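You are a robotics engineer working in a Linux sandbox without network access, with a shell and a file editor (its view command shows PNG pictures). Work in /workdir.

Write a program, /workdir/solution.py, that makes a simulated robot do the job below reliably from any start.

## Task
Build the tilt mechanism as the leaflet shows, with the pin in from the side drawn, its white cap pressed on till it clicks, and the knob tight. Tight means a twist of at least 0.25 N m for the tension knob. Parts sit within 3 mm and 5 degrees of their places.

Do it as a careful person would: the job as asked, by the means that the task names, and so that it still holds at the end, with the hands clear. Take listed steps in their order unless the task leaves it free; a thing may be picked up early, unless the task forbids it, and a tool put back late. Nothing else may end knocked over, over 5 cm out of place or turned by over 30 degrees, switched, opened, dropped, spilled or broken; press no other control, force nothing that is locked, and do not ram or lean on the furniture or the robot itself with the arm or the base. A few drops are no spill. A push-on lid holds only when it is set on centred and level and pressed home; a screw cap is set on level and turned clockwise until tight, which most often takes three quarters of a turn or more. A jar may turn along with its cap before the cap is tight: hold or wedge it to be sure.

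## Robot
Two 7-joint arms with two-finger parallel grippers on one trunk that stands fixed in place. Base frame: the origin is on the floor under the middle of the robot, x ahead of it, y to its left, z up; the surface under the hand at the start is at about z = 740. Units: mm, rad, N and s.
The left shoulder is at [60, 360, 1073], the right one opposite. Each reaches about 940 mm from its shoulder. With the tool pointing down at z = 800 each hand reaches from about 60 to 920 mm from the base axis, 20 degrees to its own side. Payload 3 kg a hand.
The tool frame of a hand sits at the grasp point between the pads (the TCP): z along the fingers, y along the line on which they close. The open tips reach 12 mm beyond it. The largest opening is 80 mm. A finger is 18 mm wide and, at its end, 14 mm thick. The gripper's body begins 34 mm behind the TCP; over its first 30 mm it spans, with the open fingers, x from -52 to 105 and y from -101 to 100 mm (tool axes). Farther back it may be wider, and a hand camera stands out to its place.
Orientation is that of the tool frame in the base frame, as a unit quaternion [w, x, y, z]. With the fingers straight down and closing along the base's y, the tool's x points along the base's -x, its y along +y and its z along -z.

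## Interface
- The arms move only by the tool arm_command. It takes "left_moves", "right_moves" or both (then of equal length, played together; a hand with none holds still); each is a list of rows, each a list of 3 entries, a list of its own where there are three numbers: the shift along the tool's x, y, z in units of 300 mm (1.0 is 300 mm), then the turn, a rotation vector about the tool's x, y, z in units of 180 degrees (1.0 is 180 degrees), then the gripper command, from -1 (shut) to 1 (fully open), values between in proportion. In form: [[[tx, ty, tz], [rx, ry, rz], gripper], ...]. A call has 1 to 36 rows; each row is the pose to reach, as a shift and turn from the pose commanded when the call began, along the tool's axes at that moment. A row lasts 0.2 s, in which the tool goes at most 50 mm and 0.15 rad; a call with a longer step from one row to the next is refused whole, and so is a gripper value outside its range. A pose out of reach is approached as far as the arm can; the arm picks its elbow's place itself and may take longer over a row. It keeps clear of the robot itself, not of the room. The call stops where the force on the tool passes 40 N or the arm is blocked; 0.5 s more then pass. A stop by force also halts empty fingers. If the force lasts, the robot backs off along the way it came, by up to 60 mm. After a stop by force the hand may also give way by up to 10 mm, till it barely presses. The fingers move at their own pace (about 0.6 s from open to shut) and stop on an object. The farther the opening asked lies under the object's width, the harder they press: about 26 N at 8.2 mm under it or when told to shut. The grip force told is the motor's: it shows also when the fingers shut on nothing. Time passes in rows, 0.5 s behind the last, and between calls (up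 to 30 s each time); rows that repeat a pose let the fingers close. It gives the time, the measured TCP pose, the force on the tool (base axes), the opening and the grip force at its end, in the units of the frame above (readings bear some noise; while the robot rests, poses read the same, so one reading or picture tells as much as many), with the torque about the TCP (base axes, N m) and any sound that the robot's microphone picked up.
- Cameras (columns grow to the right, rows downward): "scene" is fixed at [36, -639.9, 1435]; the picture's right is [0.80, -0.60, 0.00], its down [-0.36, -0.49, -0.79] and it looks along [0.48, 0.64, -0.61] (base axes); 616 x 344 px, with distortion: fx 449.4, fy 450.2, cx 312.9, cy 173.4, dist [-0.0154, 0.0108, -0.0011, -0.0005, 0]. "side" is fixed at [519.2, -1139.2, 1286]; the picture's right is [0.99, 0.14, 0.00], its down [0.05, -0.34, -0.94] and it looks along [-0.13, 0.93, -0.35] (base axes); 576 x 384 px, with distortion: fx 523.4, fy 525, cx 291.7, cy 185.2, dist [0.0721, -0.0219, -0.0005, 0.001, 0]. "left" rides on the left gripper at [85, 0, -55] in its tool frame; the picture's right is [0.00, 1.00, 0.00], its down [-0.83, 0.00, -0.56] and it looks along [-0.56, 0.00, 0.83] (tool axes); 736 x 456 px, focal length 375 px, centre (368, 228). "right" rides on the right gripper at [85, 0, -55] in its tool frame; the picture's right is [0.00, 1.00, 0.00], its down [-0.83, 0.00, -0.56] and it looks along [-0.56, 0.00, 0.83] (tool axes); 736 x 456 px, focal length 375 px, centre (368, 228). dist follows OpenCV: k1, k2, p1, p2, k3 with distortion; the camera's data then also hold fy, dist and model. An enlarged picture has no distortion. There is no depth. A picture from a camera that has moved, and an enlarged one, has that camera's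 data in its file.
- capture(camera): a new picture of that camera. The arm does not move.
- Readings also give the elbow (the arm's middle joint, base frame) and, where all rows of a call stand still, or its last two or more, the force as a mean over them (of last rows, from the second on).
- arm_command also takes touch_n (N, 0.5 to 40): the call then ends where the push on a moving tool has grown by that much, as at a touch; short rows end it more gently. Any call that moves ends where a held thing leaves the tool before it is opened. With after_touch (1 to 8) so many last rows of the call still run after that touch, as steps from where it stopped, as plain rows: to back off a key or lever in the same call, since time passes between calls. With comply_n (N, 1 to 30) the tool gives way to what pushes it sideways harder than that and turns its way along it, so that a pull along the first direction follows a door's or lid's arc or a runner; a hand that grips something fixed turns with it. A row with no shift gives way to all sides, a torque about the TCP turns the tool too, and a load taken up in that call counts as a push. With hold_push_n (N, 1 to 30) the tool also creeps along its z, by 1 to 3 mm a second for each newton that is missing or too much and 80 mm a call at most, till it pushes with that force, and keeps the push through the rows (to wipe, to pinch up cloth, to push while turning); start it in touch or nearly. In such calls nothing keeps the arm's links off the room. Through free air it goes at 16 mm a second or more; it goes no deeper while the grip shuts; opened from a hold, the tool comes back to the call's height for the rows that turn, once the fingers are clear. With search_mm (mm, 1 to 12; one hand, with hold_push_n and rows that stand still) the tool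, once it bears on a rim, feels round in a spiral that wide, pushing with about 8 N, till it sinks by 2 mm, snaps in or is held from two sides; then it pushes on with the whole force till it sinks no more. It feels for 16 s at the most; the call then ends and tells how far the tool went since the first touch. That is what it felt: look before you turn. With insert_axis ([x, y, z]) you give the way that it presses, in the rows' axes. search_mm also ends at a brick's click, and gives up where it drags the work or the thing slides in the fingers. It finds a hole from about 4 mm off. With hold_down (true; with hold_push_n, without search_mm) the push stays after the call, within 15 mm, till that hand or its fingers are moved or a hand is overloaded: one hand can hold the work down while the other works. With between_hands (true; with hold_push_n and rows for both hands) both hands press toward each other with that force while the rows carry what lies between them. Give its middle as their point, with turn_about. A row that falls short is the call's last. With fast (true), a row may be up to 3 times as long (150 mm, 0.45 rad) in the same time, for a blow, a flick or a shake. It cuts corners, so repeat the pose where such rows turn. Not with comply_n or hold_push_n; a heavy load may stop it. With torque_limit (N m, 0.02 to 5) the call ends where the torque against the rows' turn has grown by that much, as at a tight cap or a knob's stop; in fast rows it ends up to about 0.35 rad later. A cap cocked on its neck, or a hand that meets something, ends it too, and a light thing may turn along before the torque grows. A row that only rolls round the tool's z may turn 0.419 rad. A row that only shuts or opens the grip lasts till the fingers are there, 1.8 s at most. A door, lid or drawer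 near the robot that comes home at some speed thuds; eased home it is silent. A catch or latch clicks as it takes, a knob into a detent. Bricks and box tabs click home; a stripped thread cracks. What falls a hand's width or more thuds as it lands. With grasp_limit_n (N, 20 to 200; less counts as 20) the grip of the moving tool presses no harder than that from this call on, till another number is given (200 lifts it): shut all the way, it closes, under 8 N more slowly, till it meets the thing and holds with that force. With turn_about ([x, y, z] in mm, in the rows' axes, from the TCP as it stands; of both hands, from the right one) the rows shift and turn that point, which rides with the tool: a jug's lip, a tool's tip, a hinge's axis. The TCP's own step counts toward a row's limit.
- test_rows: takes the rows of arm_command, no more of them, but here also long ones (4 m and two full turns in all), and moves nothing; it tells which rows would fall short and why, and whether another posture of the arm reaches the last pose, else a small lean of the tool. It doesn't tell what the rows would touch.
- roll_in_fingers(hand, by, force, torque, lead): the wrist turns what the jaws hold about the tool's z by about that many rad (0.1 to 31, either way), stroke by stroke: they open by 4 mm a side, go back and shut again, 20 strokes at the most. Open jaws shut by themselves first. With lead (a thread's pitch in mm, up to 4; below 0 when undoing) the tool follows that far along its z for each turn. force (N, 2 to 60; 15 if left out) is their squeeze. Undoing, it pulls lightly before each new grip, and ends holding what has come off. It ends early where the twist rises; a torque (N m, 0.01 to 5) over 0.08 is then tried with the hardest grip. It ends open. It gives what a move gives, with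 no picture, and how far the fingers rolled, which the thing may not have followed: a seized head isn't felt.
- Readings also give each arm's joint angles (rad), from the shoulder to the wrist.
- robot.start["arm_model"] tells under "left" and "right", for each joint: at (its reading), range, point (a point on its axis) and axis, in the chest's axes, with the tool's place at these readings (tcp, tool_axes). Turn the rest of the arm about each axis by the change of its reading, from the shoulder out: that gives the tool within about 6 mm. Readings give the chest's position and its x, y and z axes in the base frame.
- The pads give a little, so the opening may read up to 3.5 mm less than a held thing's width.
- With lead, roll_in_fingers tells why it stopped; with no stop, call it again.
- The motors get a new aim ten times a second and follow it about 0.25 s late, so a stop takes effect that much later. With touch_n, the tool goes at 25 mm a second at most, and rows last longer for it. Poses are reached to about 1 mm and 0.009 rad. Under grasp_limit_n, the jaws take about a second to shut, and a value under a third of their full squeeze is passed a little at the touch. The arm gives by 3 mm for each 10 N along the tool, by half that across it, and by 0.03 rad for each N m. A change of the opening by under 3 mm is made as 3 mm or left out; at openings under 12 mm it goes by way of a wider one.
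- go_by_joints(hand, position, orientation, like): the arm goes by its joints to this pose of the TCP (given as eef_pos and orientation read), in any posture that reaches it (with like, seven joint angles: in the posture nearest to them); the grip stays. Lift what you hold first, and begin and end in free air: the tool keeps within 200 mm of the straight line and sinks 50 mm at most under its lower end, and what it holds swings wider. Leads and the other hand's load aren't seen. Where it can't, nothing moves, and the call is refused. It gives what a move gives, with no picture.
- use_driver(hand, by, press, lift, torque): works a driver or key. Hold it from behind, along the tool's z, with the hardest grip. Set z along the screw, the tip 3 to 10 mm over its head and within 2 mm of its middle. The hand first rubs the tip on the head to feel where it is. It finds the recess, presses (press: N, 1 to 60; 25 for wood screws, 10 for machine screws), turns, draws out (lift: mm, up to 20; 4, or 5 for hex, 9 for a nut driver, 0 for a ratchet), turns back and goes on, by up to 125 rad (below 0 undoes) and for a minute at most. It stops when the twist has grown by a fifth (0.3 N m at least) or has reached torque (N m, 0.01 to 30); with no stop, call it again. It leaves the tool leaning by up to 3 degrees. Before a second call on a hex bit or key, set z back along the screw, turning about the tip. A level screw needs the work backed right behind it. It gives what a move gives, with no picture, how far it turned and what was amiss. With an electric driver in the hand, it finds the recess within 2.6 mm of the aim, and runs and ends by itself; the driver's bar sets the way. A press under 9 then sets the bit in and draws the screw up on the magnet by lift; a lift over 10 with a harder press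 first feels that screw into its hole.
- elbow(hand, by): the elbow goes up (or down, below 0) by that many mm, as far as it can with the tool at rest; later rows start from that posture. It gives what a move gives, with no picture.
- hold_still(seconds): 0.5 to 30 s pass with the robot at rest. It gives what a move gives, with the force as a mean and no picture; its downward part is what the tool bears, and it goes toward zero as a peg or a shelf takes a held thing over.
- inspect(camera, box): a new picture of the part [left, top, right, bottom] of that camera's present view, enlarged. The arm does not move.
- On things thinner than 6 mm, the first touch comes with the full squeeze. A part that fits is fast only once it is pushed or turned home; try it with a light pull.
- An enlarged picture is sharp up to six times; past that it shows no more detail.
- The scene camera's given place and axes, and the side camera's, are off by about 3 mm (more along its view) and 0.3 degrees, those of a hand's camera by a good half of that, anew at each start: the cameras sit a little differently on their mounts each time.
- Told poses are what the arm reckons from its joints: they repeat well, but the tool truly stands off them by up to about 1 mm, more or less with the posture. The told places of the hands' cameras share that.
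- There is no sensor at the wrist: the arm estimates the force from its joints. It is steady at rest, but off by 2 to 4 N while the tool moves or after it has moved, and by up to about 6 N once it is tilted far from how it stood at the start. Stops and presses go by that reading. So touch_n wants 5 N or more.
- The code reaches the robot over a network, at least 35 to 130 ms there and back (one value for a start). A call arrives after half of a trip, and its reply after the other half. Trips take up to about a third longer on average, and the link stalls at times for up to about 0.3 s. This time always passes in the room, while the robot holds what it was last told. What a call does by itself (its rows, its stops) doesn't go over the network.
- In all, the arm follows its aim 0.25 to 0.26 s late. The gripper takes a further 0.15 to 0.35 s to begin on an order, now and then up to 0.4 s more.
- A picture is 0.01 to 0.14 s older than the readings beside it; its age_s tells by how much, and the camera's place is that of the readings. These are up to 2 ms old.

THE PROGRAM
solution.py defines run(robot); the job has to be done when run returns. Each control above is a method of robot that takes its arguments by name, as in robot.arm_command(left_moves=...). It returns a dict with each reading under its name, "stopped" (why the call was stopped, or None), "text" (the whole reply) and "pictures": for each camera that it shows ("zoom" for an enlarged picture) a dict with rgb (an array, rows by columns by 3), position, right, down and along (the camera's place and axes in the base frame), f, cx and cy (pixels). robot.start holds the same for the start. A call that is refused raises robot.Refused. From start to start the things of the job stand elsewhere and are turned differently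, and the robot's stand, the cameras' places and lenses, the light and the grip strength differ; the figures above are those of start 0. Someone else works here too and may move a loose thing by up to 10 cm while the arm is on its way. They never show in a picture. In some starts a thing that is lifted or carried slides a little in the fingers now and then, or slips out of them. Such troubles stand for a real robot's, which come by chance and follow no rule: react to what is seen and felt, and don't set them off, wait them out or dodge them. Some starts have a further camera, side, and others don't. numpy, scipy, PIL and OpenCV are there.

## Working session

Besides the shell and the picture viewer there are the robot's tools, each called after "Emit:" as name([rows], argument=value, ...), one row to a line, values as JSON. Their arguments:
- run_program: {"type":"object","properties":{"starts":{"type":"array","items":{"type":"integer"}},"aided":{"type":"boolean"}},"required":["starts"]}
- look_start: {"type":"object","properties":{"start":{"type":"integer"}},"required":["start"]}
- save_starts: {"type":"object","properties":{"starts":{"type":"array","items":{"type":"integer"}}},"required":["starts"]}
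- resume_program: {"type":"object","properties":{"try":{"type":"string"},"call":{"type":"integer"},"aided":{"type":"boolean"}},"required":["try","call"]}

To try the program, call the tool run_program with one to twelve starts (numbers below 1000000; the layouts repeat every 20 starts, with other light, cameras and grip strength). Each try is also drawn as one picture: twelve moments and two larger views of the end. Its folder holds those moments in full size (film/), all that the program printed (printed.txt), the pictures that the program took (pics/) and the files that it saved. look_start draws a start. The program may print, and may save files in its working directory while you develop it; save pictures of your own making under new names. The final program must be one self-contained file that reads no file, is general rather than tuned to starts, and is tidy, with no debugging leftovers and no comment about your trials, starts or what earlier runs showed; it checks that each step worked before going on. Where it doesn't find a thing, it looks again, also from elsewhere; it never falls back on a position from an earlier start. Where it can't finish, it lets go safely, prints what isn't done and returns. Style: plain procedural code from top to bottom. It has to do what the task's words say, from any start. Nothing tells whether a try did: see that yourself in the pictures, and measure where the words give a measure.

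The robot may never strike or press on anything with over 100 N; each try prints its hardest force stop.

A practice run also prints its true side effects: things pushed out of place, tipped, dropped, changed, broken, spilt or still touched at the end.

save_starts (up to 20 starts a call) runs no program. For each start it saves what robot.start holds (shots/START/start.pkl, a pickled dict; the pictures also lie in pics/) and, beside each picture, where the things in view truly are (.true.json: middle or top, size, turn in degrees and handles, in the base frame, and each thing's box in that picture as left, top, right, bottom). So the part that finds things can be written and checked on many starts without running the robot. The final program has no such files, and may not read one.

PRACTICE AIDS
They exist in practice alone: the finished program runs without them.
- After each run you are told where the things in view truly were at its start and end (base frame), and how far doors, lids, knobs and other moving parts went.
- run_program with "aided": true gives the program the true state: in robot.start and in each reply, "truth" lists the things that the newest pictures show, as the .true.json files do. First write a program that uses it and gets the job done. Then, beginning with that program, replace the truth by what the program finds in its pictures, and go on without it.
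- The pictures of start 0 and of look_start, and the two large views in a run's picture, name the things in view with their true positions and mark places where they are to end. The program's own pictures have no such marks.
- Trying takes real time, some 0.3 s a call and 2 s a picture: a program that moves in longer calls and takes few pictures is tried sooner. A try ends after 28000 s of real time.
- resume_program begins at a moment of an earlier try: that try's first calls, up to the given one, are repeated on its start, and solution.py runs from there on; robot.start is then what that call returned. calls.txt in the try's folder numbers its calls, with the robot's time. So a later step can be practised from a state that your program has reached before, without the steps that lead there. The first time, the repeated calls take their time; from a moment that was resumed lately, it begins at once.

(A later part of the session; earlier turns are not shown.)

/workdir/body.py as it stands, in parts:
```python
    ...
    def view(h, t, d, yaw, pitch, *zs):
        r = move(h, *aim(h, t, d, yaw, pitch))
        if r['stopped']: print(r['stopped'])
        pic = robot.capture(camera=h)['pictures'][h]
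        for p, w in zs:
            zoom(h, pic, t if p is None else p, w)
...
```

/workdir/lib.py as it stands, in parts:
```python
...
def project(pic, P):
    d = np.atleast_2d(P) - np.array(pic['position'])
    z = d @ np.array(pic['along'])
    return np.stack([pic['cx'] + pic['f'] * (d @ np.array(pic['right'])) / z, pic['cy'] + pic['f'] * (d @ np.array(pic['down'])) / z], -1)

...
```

View /tmp/m.png

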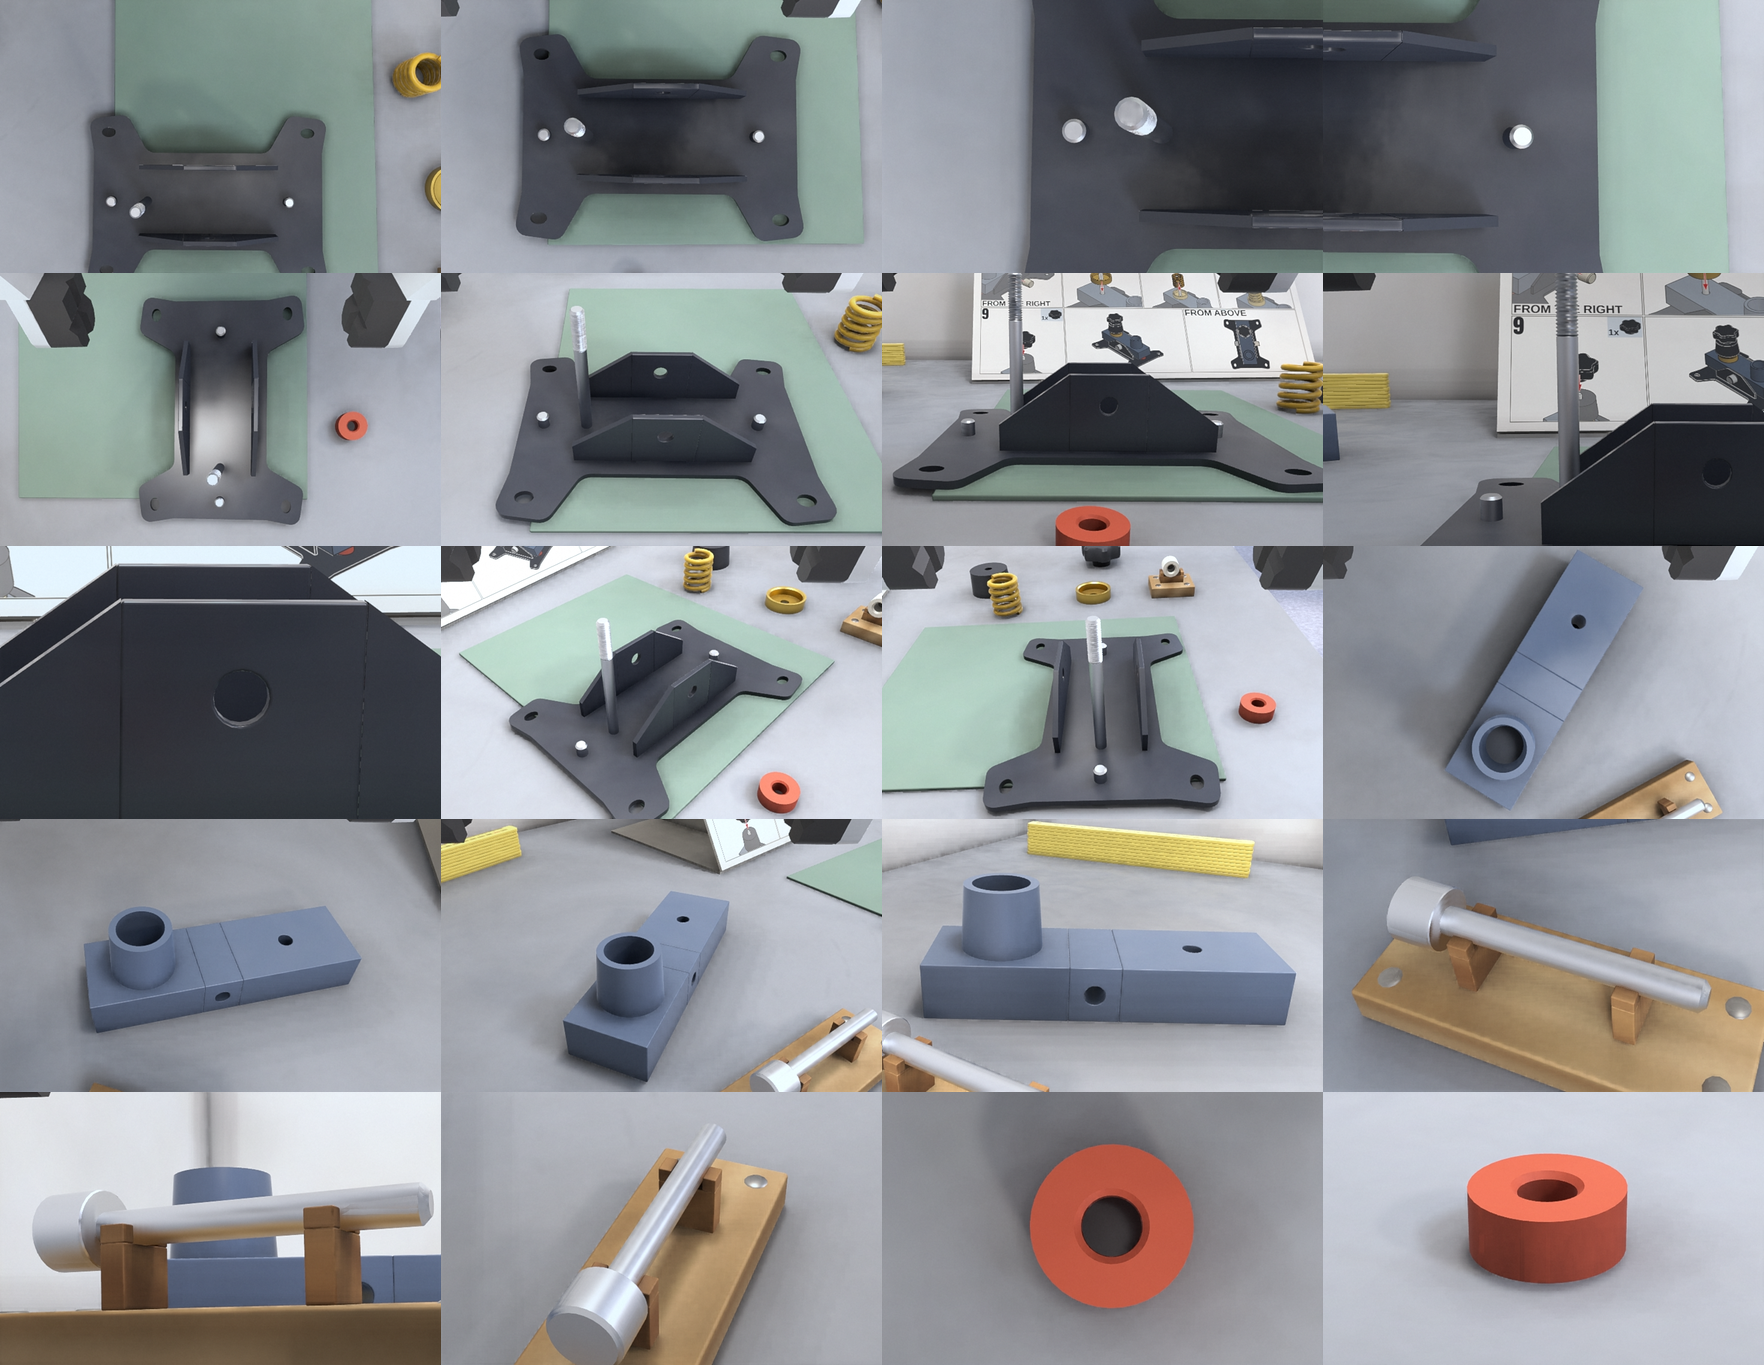

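View /tmp/m2.png

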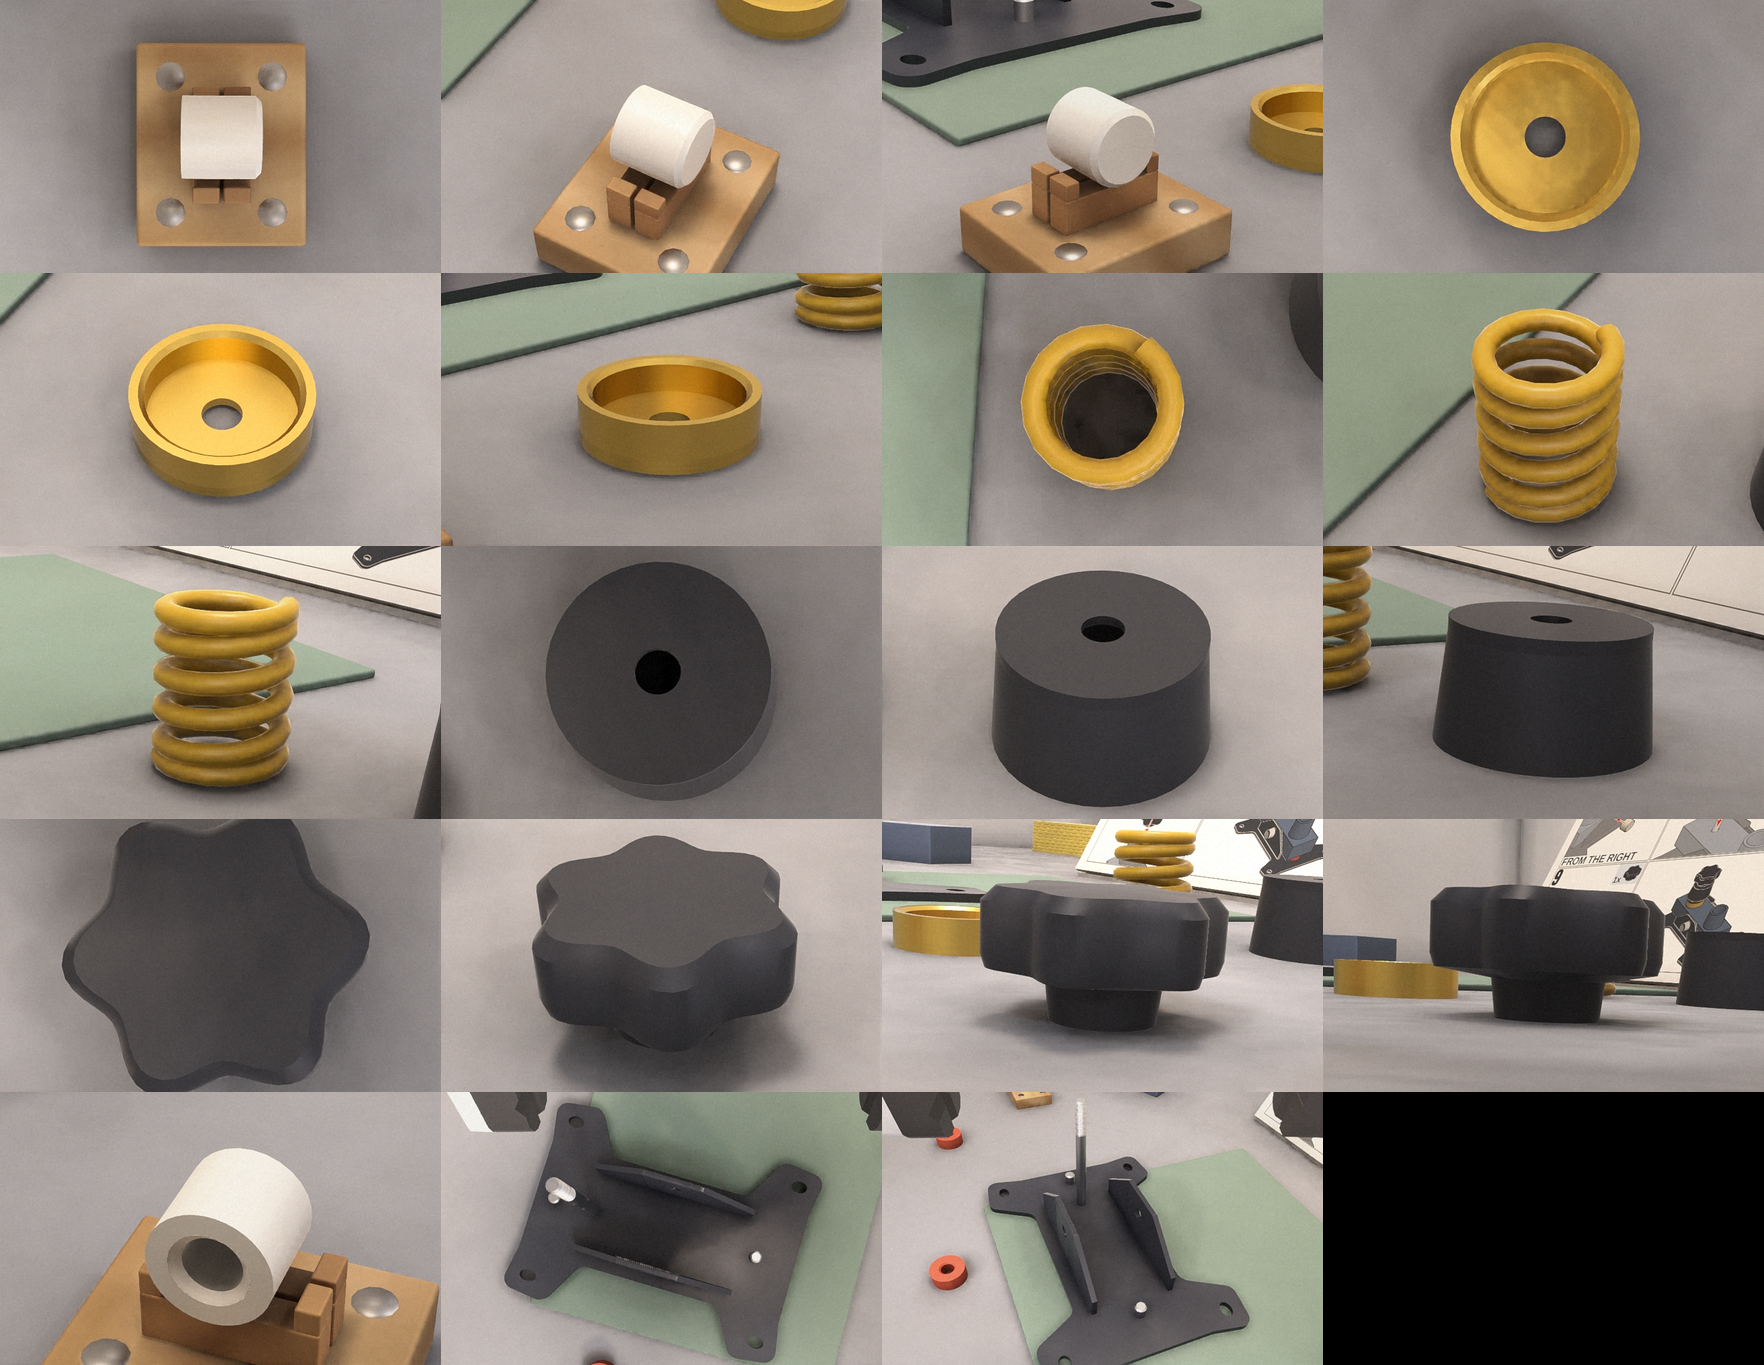

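```bash
cd /workdir
cat > dev.py <<'E'
import json, numpy as np, cv2
from PIL import Image
def load(path):
    d = json.load(open(path[:-4] + '.json'))
    d['rgb'] = np.array(Image.open(path).convert('RGB'))
    return d
def proj(pic, P):
    d = np.asarray(P, float) - np.array(pic['position'])
    z = d @ np.array(pic['along'])
    return np.stack([pic['cx'] + pic['f'] * (d @ np.array(pic['right'])) / z, pic['cy'] + pic['f'] * (d @ np.array(pic['down'])) / z], -1)
def ortho(pic, o, a, b, ra, rb, s, grid=10, gamma=0.6):
    """plane through o with axes a (right) and b (up)"""
    A, B = np.meshgrid(np.arange(ra[0], ra[1], 1 / s), np.arange(rb[1], rb[0], -1 / s))
    uv = proj(pic, np.array(o) + A[..., None] * np.array(a) + B[..., None] * np.array(b)).astype(np.float32) - 0.5
    im = cv2.remap(pic['rgb'], uv[..., 0], uv[..., 1], cv2.INTER_CUBIC)
    im = (255 * (im / 255.) ** gamma).astype(np.uint8)
    ov = im.copy()
    for x in range(int(np.ceil(ra[0] / grid)) * grid, int(ra[1]), grid):
        u = int(round((x - ra[0]) * s)); cv2.line(ov, (u, 0), (u, im.shape[0]), (0, 255, 255), 1); cv2.putText(im, str(x), (u + 2, 12), 0, 0.4, (255, 0, 0))
    for y in range(int(np.ceil(rb[0] / grid)) * grid, int(rb[1]), grid):
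        v = int(round((rb[1] - y) * s)); cv2.line(ov, (0, v), (im.shape[1], v), (0, 255, 255), 1); cv2.putText(im, str(y), (2, v - 2), 0, 0.4, (255, 0, 0))
    return cv2.addWeighted(im, 0.75, ov, 0.25, 0)
def save(ims, path='/tmp/m.png', cols=1):
    w = max(i.shape[1] for i in ims); rows = [ims[k:k + cols] for k in range(0, len(ims), cols)]
    H = [max(i.shape[0] for i in r) for r in rows]
    W = np.zeros((sum(H), w * cols, 3), np.uint8); y = 0
    for r, h in zip(rows, H):
        for k, i in enumerate(r): W[y:y + i.shape[0], k * w:k * w + i.shape[1]] = i
        y += h
    Image.fromarray(W).save(path)
E
python3 -c "
from dev import *
L=lambda n: load(f'runs/005_start3/pics/{n:03d}_zoom.png')
a=np.radians(-1.0); X=np.array([np.cos(a),np.sin(a),0]);Y=np.array([-X[1],X[0],0]);Z=np.array([0,0,1.])
o=np.array([585,72,743.])
save([ortho(L(8),o+4*Z,Y,-X,(-110,110),(-80,80),6.5), ortho(L(20),o-30.5*X,Y,Z,(-110,110),(-5,60),6.5)])
"
```

```text
(no output)
```

View /tmp/m.png

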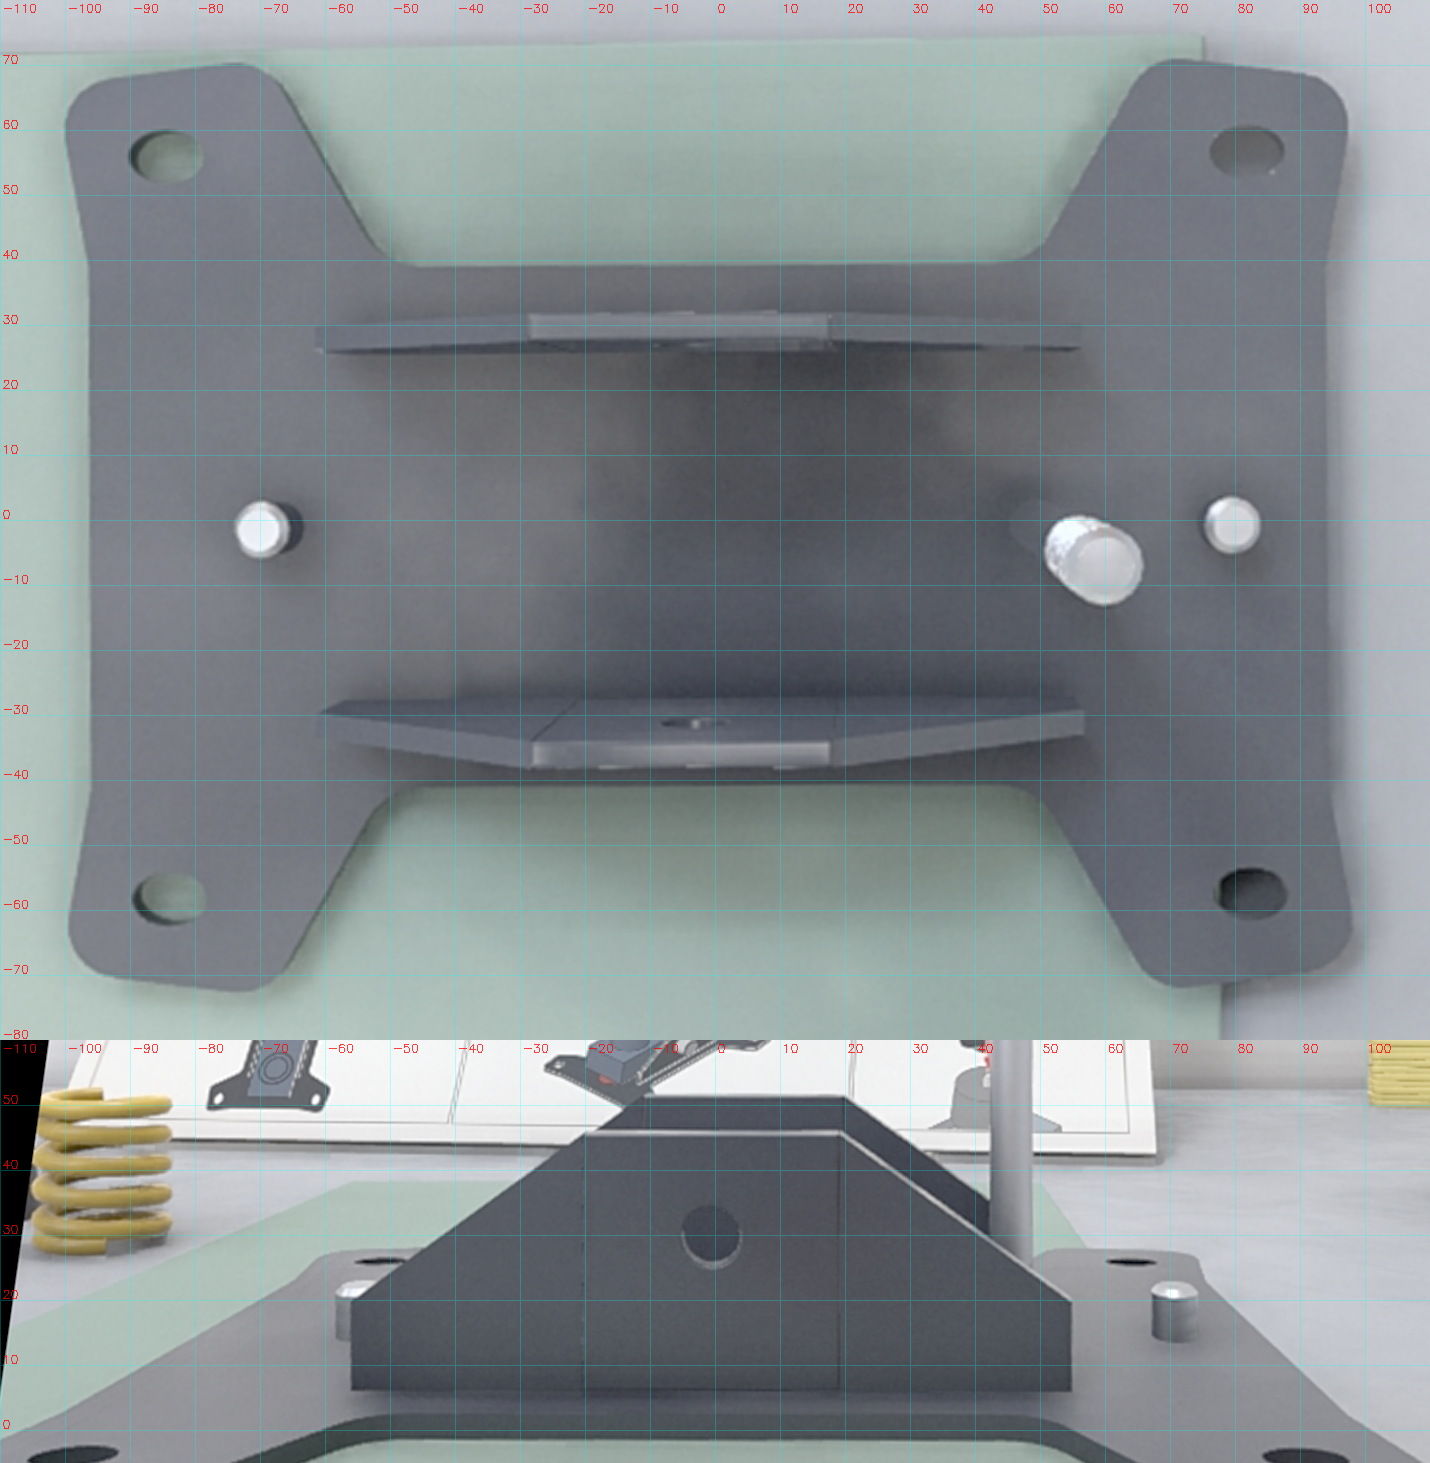

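```bash
cd /workdir; cat > p1_geom.py <<'E'
import cv2
import numpy as np
from scipy.spatial.transform import Rotation

PI = np.pi


# ---------------------------------------------------------------- poses (4 x 4, mm and rad)

def pose(at=(0, 0, 0), turn=(0, 0, 0)):
    T = np.eye(4)
    T[:3, :3] = Rotation.from_rotvec(turn).as_matrix()
    T[:3, 3] = at
    return T


def flat(x, y, z, yaw=0.0):
    return pose((x, y, z), (0, 0, yaw))


def inv(T):
    return np.linalg.inv(T)


def apply(T, points):
    return np.asarray(points, float) @ T[:3, :3].T + T[:3, 3]


def six(T):
    """Shift and rotation vector of a pose."""
    return np.r_[T[:3, 3], Rotation.from_matrix(T[:3, :3]).as_rotvec()]


def yaw_of(T):
    return np.arctan2(T[1, 0], T[0, 0])


def wrap(angle):
    return (angle + PI) % (2 * PI) - PI


def length(v):
    return np.linalg.norm(v, axis=-1)


# ---------------------------------------------------------------- shapes

def circle(r, gap=1.5):
    a = np.linspace(0, 2 * PI, max(16, int(2 * PI * r / gap)), endpoint=False)
    return r * np.c_[np.cos(a), np.sin(a)]


def rounded(corners, r):
    """A polygon with its corners rounded off."""
    corners, out = np.array(corners, float), []
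    for a, b, c in zip(np.roll(corners, 1, 0), corners, np.roll(corners, -1, 0)):
        u, v = (a - b) / length(a - b), (c - b) / length(c - b)
        cut = r / np.tan(np.arccos(u @ v) / 2)
        out += [b + cut * ((1 - t) ** 2 * u + t ** 2 * v) for t in np.linspace(0, 1, 7)]
    return np.array(out)


def trace(line, z, gap):
    """Evenly spaced points, each with its direction, along a closed line at height z."""
    line = np.r_[line, line[:1]]
    run = np.r_[0, np.cumsum(length(np.diff(line, axis=0)))]
    s = np.linspace(0, run[-1], max(16, int(run[-1] / gap)), endpoint=False) + gap / 2
    a, b = (np.c_[np.interp(t, run, line[:, 0]), np.interp(t, run, line[:, 1]), t * 0 + z] for t in (s, s + 0.01))
    return np.c_[a, (b - a) / np.maximum(length(b - a), 1e-9)[:, None]]


def solid(section, heights, edges, at):
    """A body for hiding tests: its section as a bitmap of 8 cells to the mm, a little shrunk."""
    low = section.min(0) - 1
    cells = np.zeros(((section.max(0) + 1 - low) * 8).astype(int)[::-1], np.uint8)
    cv2.fillPoly(cells, [np.round((section - low) * 8 * 16).astype(np.int32)], 1, shift=4)
    return dict(cells=cv2.erode(cells, np.ones((5, 5))), low=low, heights=heights, section=section,
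                edges=np.concatenate(edges), at=at, back=inv(at))


def prism(outline, z0, z1, at=np.eye(4), gap=2.0, holes=()):
    outline = np.array(outline, float)
    edges = [trace(line, z, gap) for line in (outline, *holes) for z in (z0, z1)]
    if len(outline) <= 8:
        edges += [[[x, y, z, 0, 0, 1]] for x, y in outline for z in np.arange(z0 + gap / 2, z1, gap)]
    return solid(outline, (z0, z1), edges, at)


def lathe(profile, at=np.eye(4), gap=1.5):
    """A turned body; the profile (radius, height) runs counterclockwise from its underside."""
    profile = np.array(profile, float)
    edges = [trace(circle(r, 0.3), z, gap) for r, z in profile if r > 0]
    body = solid(profile, None, edges, at)
    if profile[0, 0] == 0:
        body = solid(np.r_[profile, profile[::-1] * (-1, 1)], None, edges, at)
    return dict(body, profile=profile, gap=gap)


def contour(body, eye):
    """Points on the lines where a turned body curves out of sight of the eye."""
    rows, side, away = [np.zeros((0, 6))], np.arctan2(eye[1], eye[0]), length(eye[:2])
    for (r0, z0), (r1, z1) in zip(body["profile"], body["profile"][1:]):
        if z1 - z0 < 2 or min(r0, r1) == 0:
            continue
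        cosine = (r0 + (r1 - r0) / (z1 - z0) * (eye[2] - z0)) / max(away, 1e-6)
        if abs(cosine) < 1:
            t = np.arange(body["gap"] / 2, z1 - z0, body["gap"])[:, None] / (z1 - z0)
            for a in (side + np.arccos(cosine), side - np.arccos(cosine)):
                p, q = (np.array([r * np.cos(a), r * np.sin(a), z]) for r, z in ((r0, z0), (r1, z1)))
                rows.append(np.c_[p + t * (q - p), np.tile((q - p) / length(q - p), (len(t), 1))])
    return np.concatenate(rows)


def inside(shape, points):
    """Which of the points, given in the shape's frame, lie within it."""
    hit = np.zeros(len(points), bool)
    for body in shape:
        p = apply(body["back"], points)
        if body["heights"]:
            near = np.flatnonzero((p[:, 2] > body["heights"][0] + 0.15) & (p[:, 2] < body["heights"][1] - 0.15))
            q = p[near, :2]
        else:
            near, q = np.arange(len(p)), np.c_[np.hypot(p[:, 0], p[:, 1]), p[:, 2]]
        q = (q - body["low"]) * 8 + 0.5
        rows, cols = body["cells"].shape
        ok = (q[:, 0] > 0) & (q[:, 1] > 0) & (q[:, 0] < cols) & (q[:, 1] < rows)
        hit[near[ok]] |= body["cells"][q[ok, 1].astype(int), q[ok, 0].astype(int)] > 0
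    return hit


# ---------------------------------------------------------------- fitting a shape to pictures

def project(view, points):
    p = apply(view["back"], points)
    return p[..., :2] / np.maximum(p[..., 2:], 1.0) * view["f"] + view["centre"]


def make_view(picture, shift=(0, 0, 0)):
    """A picture with its camera's pose, and its colours on a scale that brings out dark edges."""
    T = np.eye(4)
    T[:3, :3] = Rotation.from_matrix(np.array([picture[k] for k in ("right", "down", "along")]).T).as_matrix()
    T[:3, 3] = np.add(picture["position"], shift)
    rgb = np.asarray(picture["rgb"], np.float32)
    return dict(T=T, back=inv(T), f=picture["f"], centre=np.array([picture["cx"], picture["cy"]]) - 0.5,
                rgb=rgb, tone=np.log(cv2.GaussianBlur(rgb, (0, 0), 0.8) + 30), hand=[])


def visible_edges(view, shape, T, others=()):
    """The edge points of a shape at pose T that the view shows, in the shape's frame."""
    eye, rows = apply(inv(T), view["T"][:3, 3]), []
    for body in shape:
        e = body["edges"] if body["heights"] else np.r_[body["edges"], contour(body, apply(body["back"], eye))]
        rows.append(np.c_[apply(body["at"], e[:, :3]), e[:, 3:] @ body["at"][:3, :3].T])
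    rows = np.concatenate(rows)
    uv = project(view, apply(T, rows[:, :3]))
    rows = rows[((uv > 3) & (uv < np.array(view["rgb"].shape[1::-1]) - 4)).all(1)]
    ray = (eye - rows[:, :3]) / length(eye - rows[:, :3])[:, None]
    seen = np.abs((ray * rows[:, 3:]).sum(1)) < 0.97
    steps = np.r_[0.5, 1:40:1.2, 40:150:2.5]
    for thing, at in [(shape, T), *others]:
        k = np.flatnonzero(seen)
        path = rows[k, None, :3] + steps[:, None] * ray[k, None]
        seen[k] = ~inside(thing, apply(inv(at) @ T, path.reshape(-1, 3))).reshape(len(k), len(steps)).any(1)
    for thing, at in view["hand"]:
        k = np.flatnonzero(seen)
        path = eye - np.minimum(np.arange(60, 135, 2.0), length(eye - rows[k, :3])[:, None])[..., None] * ray[k, None]
        seen[k] = ~inside(thing, apply(inv(at) @ T, path.reshape(-1, 3))).reshape(path.shape[:2]).any(1)
    return rows[seen]


def measure_edges(view, rows, T, reach):
    """For each edge point: how the pose moves it across the edge, and the offsets (mm) and
    weights of the strongest edges that the picture has within reach of it."""
    points = apply(T, rows[:, :3])
    uv = project(view, points)
    along = project(view, apply(T, rows[:, :3] + 0.1 * rows[:, 3:])) - uv
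    along /= length(along)[:, None]
    across = along[:, ::-1] * (1, -1)
    scale = view["f"] / apply(view["back"], points)[:, 2]
    moves = [project(view, apply(T @ pose(d[:3], d[3:]), rows[:, :3])) - uv for d in np.eye(6) * 1e-3]
    slope = np.stack([(m * across).sum(1) for m in moves], 1) * 1e3 / scale[:, None]
    s = np.arange(-int(reach * np.median(scale)) - 4, int(reach * np.median(scale)) + 5)
    line = uv[:, None] + s[:, None] * across[:, None]
    tone = sum(cv2.remap(view["tone"], (line + t * along[:, None]).astype(np.float32), None, cv2.INTER_LINEAR,
                         borderMode=cv2.BORDER_REPLICATE) for t in (-3, -1.5, 0, 1.5, 3)) / 5
    step = length(tone[:, 2:] - tone[:, :-2])
    a, b, c = step[:, :-2], step[:, 1:-1], step[:, 2:]
    peak = np.where((b >= a) & (b > c), b, 0)
    best = np.argsort(-peak, 1)[:, :5]
    offset = s[2:-2] + 0.5 * (c - a) / np.maximum(2 * b - a - c, 1e-6)
    offset, peak = np.take_along_axis(offset, best, 1), np.take_along_axis(peak, best, 1)
    noise = max(0.03, 3 * np.median(step))
    weight = peak ** 4 / (peak ** 4 + noise ** 4) * np.sqrt(peak / np.maximum(peak[:, :1], 1e-6))
    return slope, np.where(peak > 0, offset, 0) / scale[:, None], weight, np.maximum(0.1, 0.6 / scale)


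def fit(views, shape, guess, slack, others=(), reach=4.0):
    """The pose near the guess that lays the shape's edges on those of the views, and the share of
    its edges found there. slack: how far the guess may be off, along and about the shape's axes."""
    T, slack, share = guess, np.maximum(slack, 1e-5), 0.0
    for stage, span in enumerate((reach, max(reach / 2.5, 1.2), 1.0)):
        found = [(view, visible_edges(view, shape, T, others)) for view in views]
        found = [measure_edges(view, rows, T, span) for view, rows in found if len(rows) > 10]
        if not found:
            return guess, 0.0
        slope, offset, weight, sharp = (np.concatenate(x) for x in zip(*found))
        off = six(inv(guess) @ T)
        spread = np.minimum(slack, span / 2 / np.maximum(np.abs(slope).max(0), 1e-6))
        tries = np.random.default_rng(stage).normal(size=(12 if stage == 0 else 3, 6)) * spread
        tries[0] = 0
        for blur in np.r_[np.geomspace(span / 3, 0.08, 12), 0, 0, 0]:
            width = np.maximum(blur, sharp)[:, None]
            miss = offset - (tries @ slope.T)[..., None]
            match = weight * np.exp(-0.5 * (miss / width) ** 2)
            pull = match / (match.sum(2, keepdims=True) + 0.1) / (4 * width ** 2)
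            normal = np.einsum("kn,ni,nj->kij", pull.sum(2), slope, slope, optimize=True) + np.diag(slack ** -2.0)
            push = (pull * miss).sum(2) @ slope - (off + tries) / slack ** 2
            tries = tries + 1.3 * np.linalg.solve(normal, push[..., None])[..., 0]
        best = np.argmax(np.log(match.sum(2) + 0.1).sum(1) / 4 - 0.5 * (((off + tries) / slack) ** 2).sum(1))
        T = T @ pose(tries[best, :3], tries[best, 3:])
        share = ((np.abs(miss[best]) < 2.5 * width) & (weight > 0.3)).any(1).mean()
    return T, share
E
cat > models0.py <<'E'
from p1_geom import *
ACROSS = pose(turn=(PI/2,0,0))   # local z -> -y, local y -> z
def plate(a=95,b=40,c=100,d=68,e=68,f=72,g=52,w=40,r=8,t=4,hx=83,hy=57,ha=5.75,hb=4,cl=55,ch=18,ct=20,cz=44,ci=26.5,co=30.5,pz=28,pr=4.5,p1=75,p2=-68,ph=12,bx=48,bh=96,px=0):
    q=np.array([(a,b),(c,d),(e,f),(g,w)],float)
    out=rounded(np.r_[q,q[::-1]*(-1,1),-q,q[::-1]*(1,-1)],r)
    holes=[circle(4,0.5)*(ha/4,hb/4)+(sx*hx,sy*hy) for sx in(-1,1) for sy in (-1,1)]
    cheek=[(-cl,t),(cl,t),(cl,ch),(ct,cz),(-ct,cz),(-cl,ch)]
    peg=[(0,t),(4,t),(4,ph-1),(3,ph),(0,ph)]
    return [prism(out,0,t,gap=3,holes=holes),
       prism(cheek,ci,co,ACROSS,holes=[circle(4.5,0.3)*pr/4.5+(px,pz)]),prism(cheek,-co,-ci,ACROSS,holes=[circle(4.5,0.3)*pr/4.5+(px,pz)]),
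       lathe(peg,flat(p1,0,0)),lathe(peg,flat(p2,0,0)),lathe([(0,t),(4,t),(4,bh-1),(3,bh),(0,bh)],flat(bx,0,0))]
def housing(x0=-86,x1=86,w=25.5,h=26,bx=48,br=4.6,sx=-55,s0=22,s1=20,si=15,sh=60,px=0,pz=13,pr=4.6):
    return [prism([(x0,-w),(x1,-w),(x1,w),(x0,w)],0,h,holes=[circle(4.5,0.3)*br/4.5+(bx,0)]),
        prism(circle(4.5,0.3)*pr/4.5+(px,pz),-w,w,ACROSS,gap=1.5),
        lathe([(si,h),(s0,h),(s1,sh),(si,sh)],flat(sx,0,0))]
def stop(r=12,h=10,ri=4.5,rc=5.7,hc=1.2):
    return [lathe([(ri,0),(r,0),(r,h),(rc,h),(ri,h-hc)],gap=1)]
def cup(r=20,h=11,rc=18,ri=16.7,hc=1.3,fl=3,rh=4.5):
    return [lathe([(rh,0),(r,0),(r,h),(rc,h),(ri,h-hc),(ri,fl),(rh,fl)])]
def cover(r0=24.5,r1=22,h=27,rh=4.5,t=3):
    return [lathe([(r0-2,0),(r0,0),(r1,h),(rh,h),(rh,h-t),(r1-2,h-t)])]
def spring(r=16,ri=11,h=39):
    return [lathe([(ri,2),(r,2),(r,h-2),(ri,h-2)])]
def knob(r=24,a=2.5,h0=10,h1=26,h=28,c=0.92,n0=11,n1=12):
    t=np.linspace(0,2*PI,120,endpoint=False)
    star=((r+a*np.cos(6*t))*np.array([np.cos(t),np.sin(t)])).T
    return [prism(star,h0,h1),prism(star*c,h1,h),lathe([(0,0),(n0,0),(n1,h0),(0,h0)])]
ALONG = pose(turn=(0,PI/2,0))  # local z -> x
def pin(R=9,r=4,hl=15,L=71,c=1,ct=1.2,rt=3):
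    return [lathe([(0,-hl),(R-c,-hl),(R,-hl+c),(R,0),(r,0),(r,L-ct),(rt,L),(0,L)],ALONG,gap=1)]
def cap(R=9,L=17,c=1.2,ri=4.2,rc=5.5,hc=1.3):
    return [lathe([(0,-L),(R-c,-L),(R,-L+c),(R,0),(rc,0),(ri,-hc),(ri,-10),(0,-10)],ALONG,gap=1)]
E
cat >> dev.py <<'E'
import p1_geom as G
def overlay(view, items, scale=1, others=(), gamma=0.7):
    im = (255 * (view['rgb'] / 255.) ** gamma).astype(np.uint8)
    im = cv2.resize(im, None, fx=scale, fy=scale, interpolation=cv2.INTER_CUBIC)
    for k, (shape, T) in enumerate(items):
        rows = G.visible_edges(view, shape, T, list(others) + [x for j, x in enumerate(items) if j != k])
        for u, v in (G.project(view, G.apply(T, rows[:, :3])) + 0.5) * scale - 0.5:
            cv2.circle(im, (int(round(u*8)), int(round(v*8))), 8, [(255, 0, 0), (0, 255, 0), (255, 0, 255), (0,255,255)][k % 4], -1, cv2.LINE_AA, 3)
    return im
def refine(make, params, free, views, poses, slack, rounds=(3,2,1.2,0.8,0.6,0.5), others=lambda k,T: ()):
    """joint fit of dimensions and one pose for each view"""
    params = dict(params); poses0 = list(poses); poses = list(poses); nf = len(free); p0 = dict(params)
    from scipy.spatial import cKDTree
    for span in rounds:
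        shape = make(**params); alts = [make(**dict(params, **{k: params[k] + 0.02})) for k in free]
        A = []; 
        for k, v in enumerate(views):
            T = poses[k]; rows = G.visible_edges(v, shape, T, others(k,T))
            slope, off, w, sharp = G.measure_edges(v, rows, T, span)
            uv = G.project(v, G.apply(T, rows[:, :3])); al = G.project(v, G.apply(T, rows[:, :3] + 0.1 * rows[:, 3:])) - uv
            al /= G.length(al)[:, None]; ac = al[:, ::-1] * (1, -1); sc = v['f'] / G.apply(v['back'], G.apply(T, rows[:, :3]))[:, 2]
            J = np.zeros((len(rows), nf + 6 * len(views))); J[:, nf + 6 * k:nf + 6 * k + 6] = slope
            eye = G.apply(G.inv(T), v['T'][:3, 3])
            for j, alt in enumerate(alts):
                R = []
                for body in alt:
                    e = body["edges"] if body["heights"] else np.r_[body["edges"], G.contour(body, G.apply(body["back"], eye))]
                    R.append(np.c_[G.apply(body["at"], e[:, :3]), e[:, 3:] @ body["at"][:3, :3].T])
                R = np.concatenate(R); d, i = cKDTree(R).query(rows)
                g = ((G.project(v, G.apply(T, R[i, :3])) - uv) * ac).sum(1) / sc / 0.02
                J[:, j] = np.where(d < 0.15, g, 0)
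            A.append((J, off, w, sharp))
        J, off, w, sharp = (np.concatenate(x) for x in zip(*A))
        sig = np.r_[[3.0] * nf, np.tile(slack, len(views))]
        o = np.r_[[params[k] - p0[k] for k in free], np.concatenate([G.six(G.inv(a) @ b) for a, b in zip(poses0, poses)])]
        x = np.zeros(len(sig))
        for blur in np.geomspace(span / 2.5, span / 6, 25):
            wd = np.maximum(blur, sharp)[:, None]; miss = off - (J @ x)[:, None]
            m = w * np.exp(-0.5 * (miss / wd) ** 2); p = m / (m.sum(1, keepdims=True) + 0.1) / (4 * wd ** 2)
            N = J.T @ (J * p.sum(1)[:, None]) + np.diag(sig ** -2.0)
            x += np.linalg.solve(N, (p * miss).sum(1) @ J - (o + x) / sig ** 2)
        for j, k in enumerate(free): params[k] += x[j]
        poses = [T @ G.pose(x[nf + 6 * k:][:3], x[nf + 6 * k:][3:6]) for k, T in enumerate(poses)]
    sd = np.sqrt(np.diag(np.linalg.inv(N)))
    print(', '.join(f'{k}={params[k]:.2f}({sd[j]:.2f})' for j, k in enumerate(free)))
    return params, poses
import inspect
def defaults(f): return {k: p.default for k, p in inspect.signature(f).parameters.items()}
np.set_printoptions(precision=2, suppress=True, linewidth=170)
E
cat > t1.py <<'E'
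from dev import *; from models0 import *; import time
V=[make_view(load(f'runs/005_start3/pics/{n:03d}_zoom.png')) for n in (8,9,10,13,17,20,21,22,26,29,127,130)]
g=flat(585,72,743,np.radians(89))
sh=plate(); P=[]
for v in V:
    t=time.time(); T,s=fit([v],sh,g,[2,2,2,.005,.005,.02]); P.append(T); print(six(inv(g)@T)*[1,1,1,57,57,57],round(s,2),round(time.time()-t,2))
p=defaults(plate)
p,P=refine(plate,p,list(p),V,P,[2,2,2,.003,.003,.01],rounds=(5,3,2,1.2,0.8,0.6,0.5))
for T in P: print(six(inv(g)@T)*[1,1,1,57,57,57])
sh=plate(**p)
save([overlay(V[k],[(sh,P[k])],1.25) for k in (0,4,5,8)],cols=2)
E
python3 t1.py
```

```text
[-1.   -0.74  0.3  -0.03  0.    0.27] 0.67 0.12
[-0.79 -0.8   0.13  0.05  0.38  0.35] 0.54 0.04
[-0.86 -0.71  0.41  0.14  0.38  0.29] 0.62 0.04
[-1.39 -0.83 -0.01 -0.02 -0.12  0.35] 0.62 0.1
[-0.88 -1.21  0.7   0.14  0.14  0.18] 0.55 0.12
[-0.96 -1.5   1.29  0.05 -0.05  0.4 ] 0.66 0.1
[ 0.5   1.37  1.23 -0.4   0.19 -1.27] 0.55 0.05
[-0.65  1.76  1.67  0.3   0.08 -0.03] 0.9 0.03
[-1.09 -1.76 -0.15  0.06  0.12  0.16] 0.56 0.12
[-2.34 -0.45  0.66 -0.03 -0.01  0.19] 0.71 0.11
[-1.06 -0.06 -0.13 -0.16  0.21  0.4 ] 0.66 0.11
[-0.03 -1.61 -0.82 -0.09 -0.18  0.65] 0.59 0.11
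a=95.53(0.16), b=40.19(0.41), c=100.60(0.21), d=68.45(0.15), e=68.30(0.15), f=72.48(0.14), g=50.16(0.11), w=40.24(0.07), r=9.88(0.23), t=3.73(0.05), hx=83.45(0.15), hy=57.36(0.10), ha=5.50(0.06), hb=3.89(0.05), cl=56.21(0.10), ch=17.73(0.08), ct=20.30(0.07), cz=43.55(0.09), ci=26.64(0.05), co=30.25(0.05), pz=28.06(0.11), pr=4.80(0.06), p1=79.44(0.14), p2=-66.46(0.12), ph=12.79(0.07), bx=50.16(0.09), bh=96.02(0.20), px=0.08(0.09)
[-1.05 -0.81 -0.68  0.03  0.08  0.26]
[-1.14 -0.84 -0.8   0.02  0.13  0.28]
[-1.   -0.79 -0.84  0.13  0.4   0.22]
[-1.42 -0.9  -1.01 -0.04 -0.02  0.29]
[-1.08 -2.06 -0.03  0.14  0.06  0.24]
[-0.96 -2.55  1.21  0.02 -0.03  0.36]
[-1.03 -2.23  1.49  0.1   0.04  0.09]
[-0.89  2.56  2.14  0.12 -0.01 -1.21]
[-1.88 -2.28 -0.58  0.1  -0.05  0.32]
[-3.52 -0.48  0.19 -0.08  0.    0.22]
[-1.06 -0.13 -1.15  0.04  0.07  0.39]
[ 0.57 -1.78 -0.94  0.   -0.01  0.44]
```

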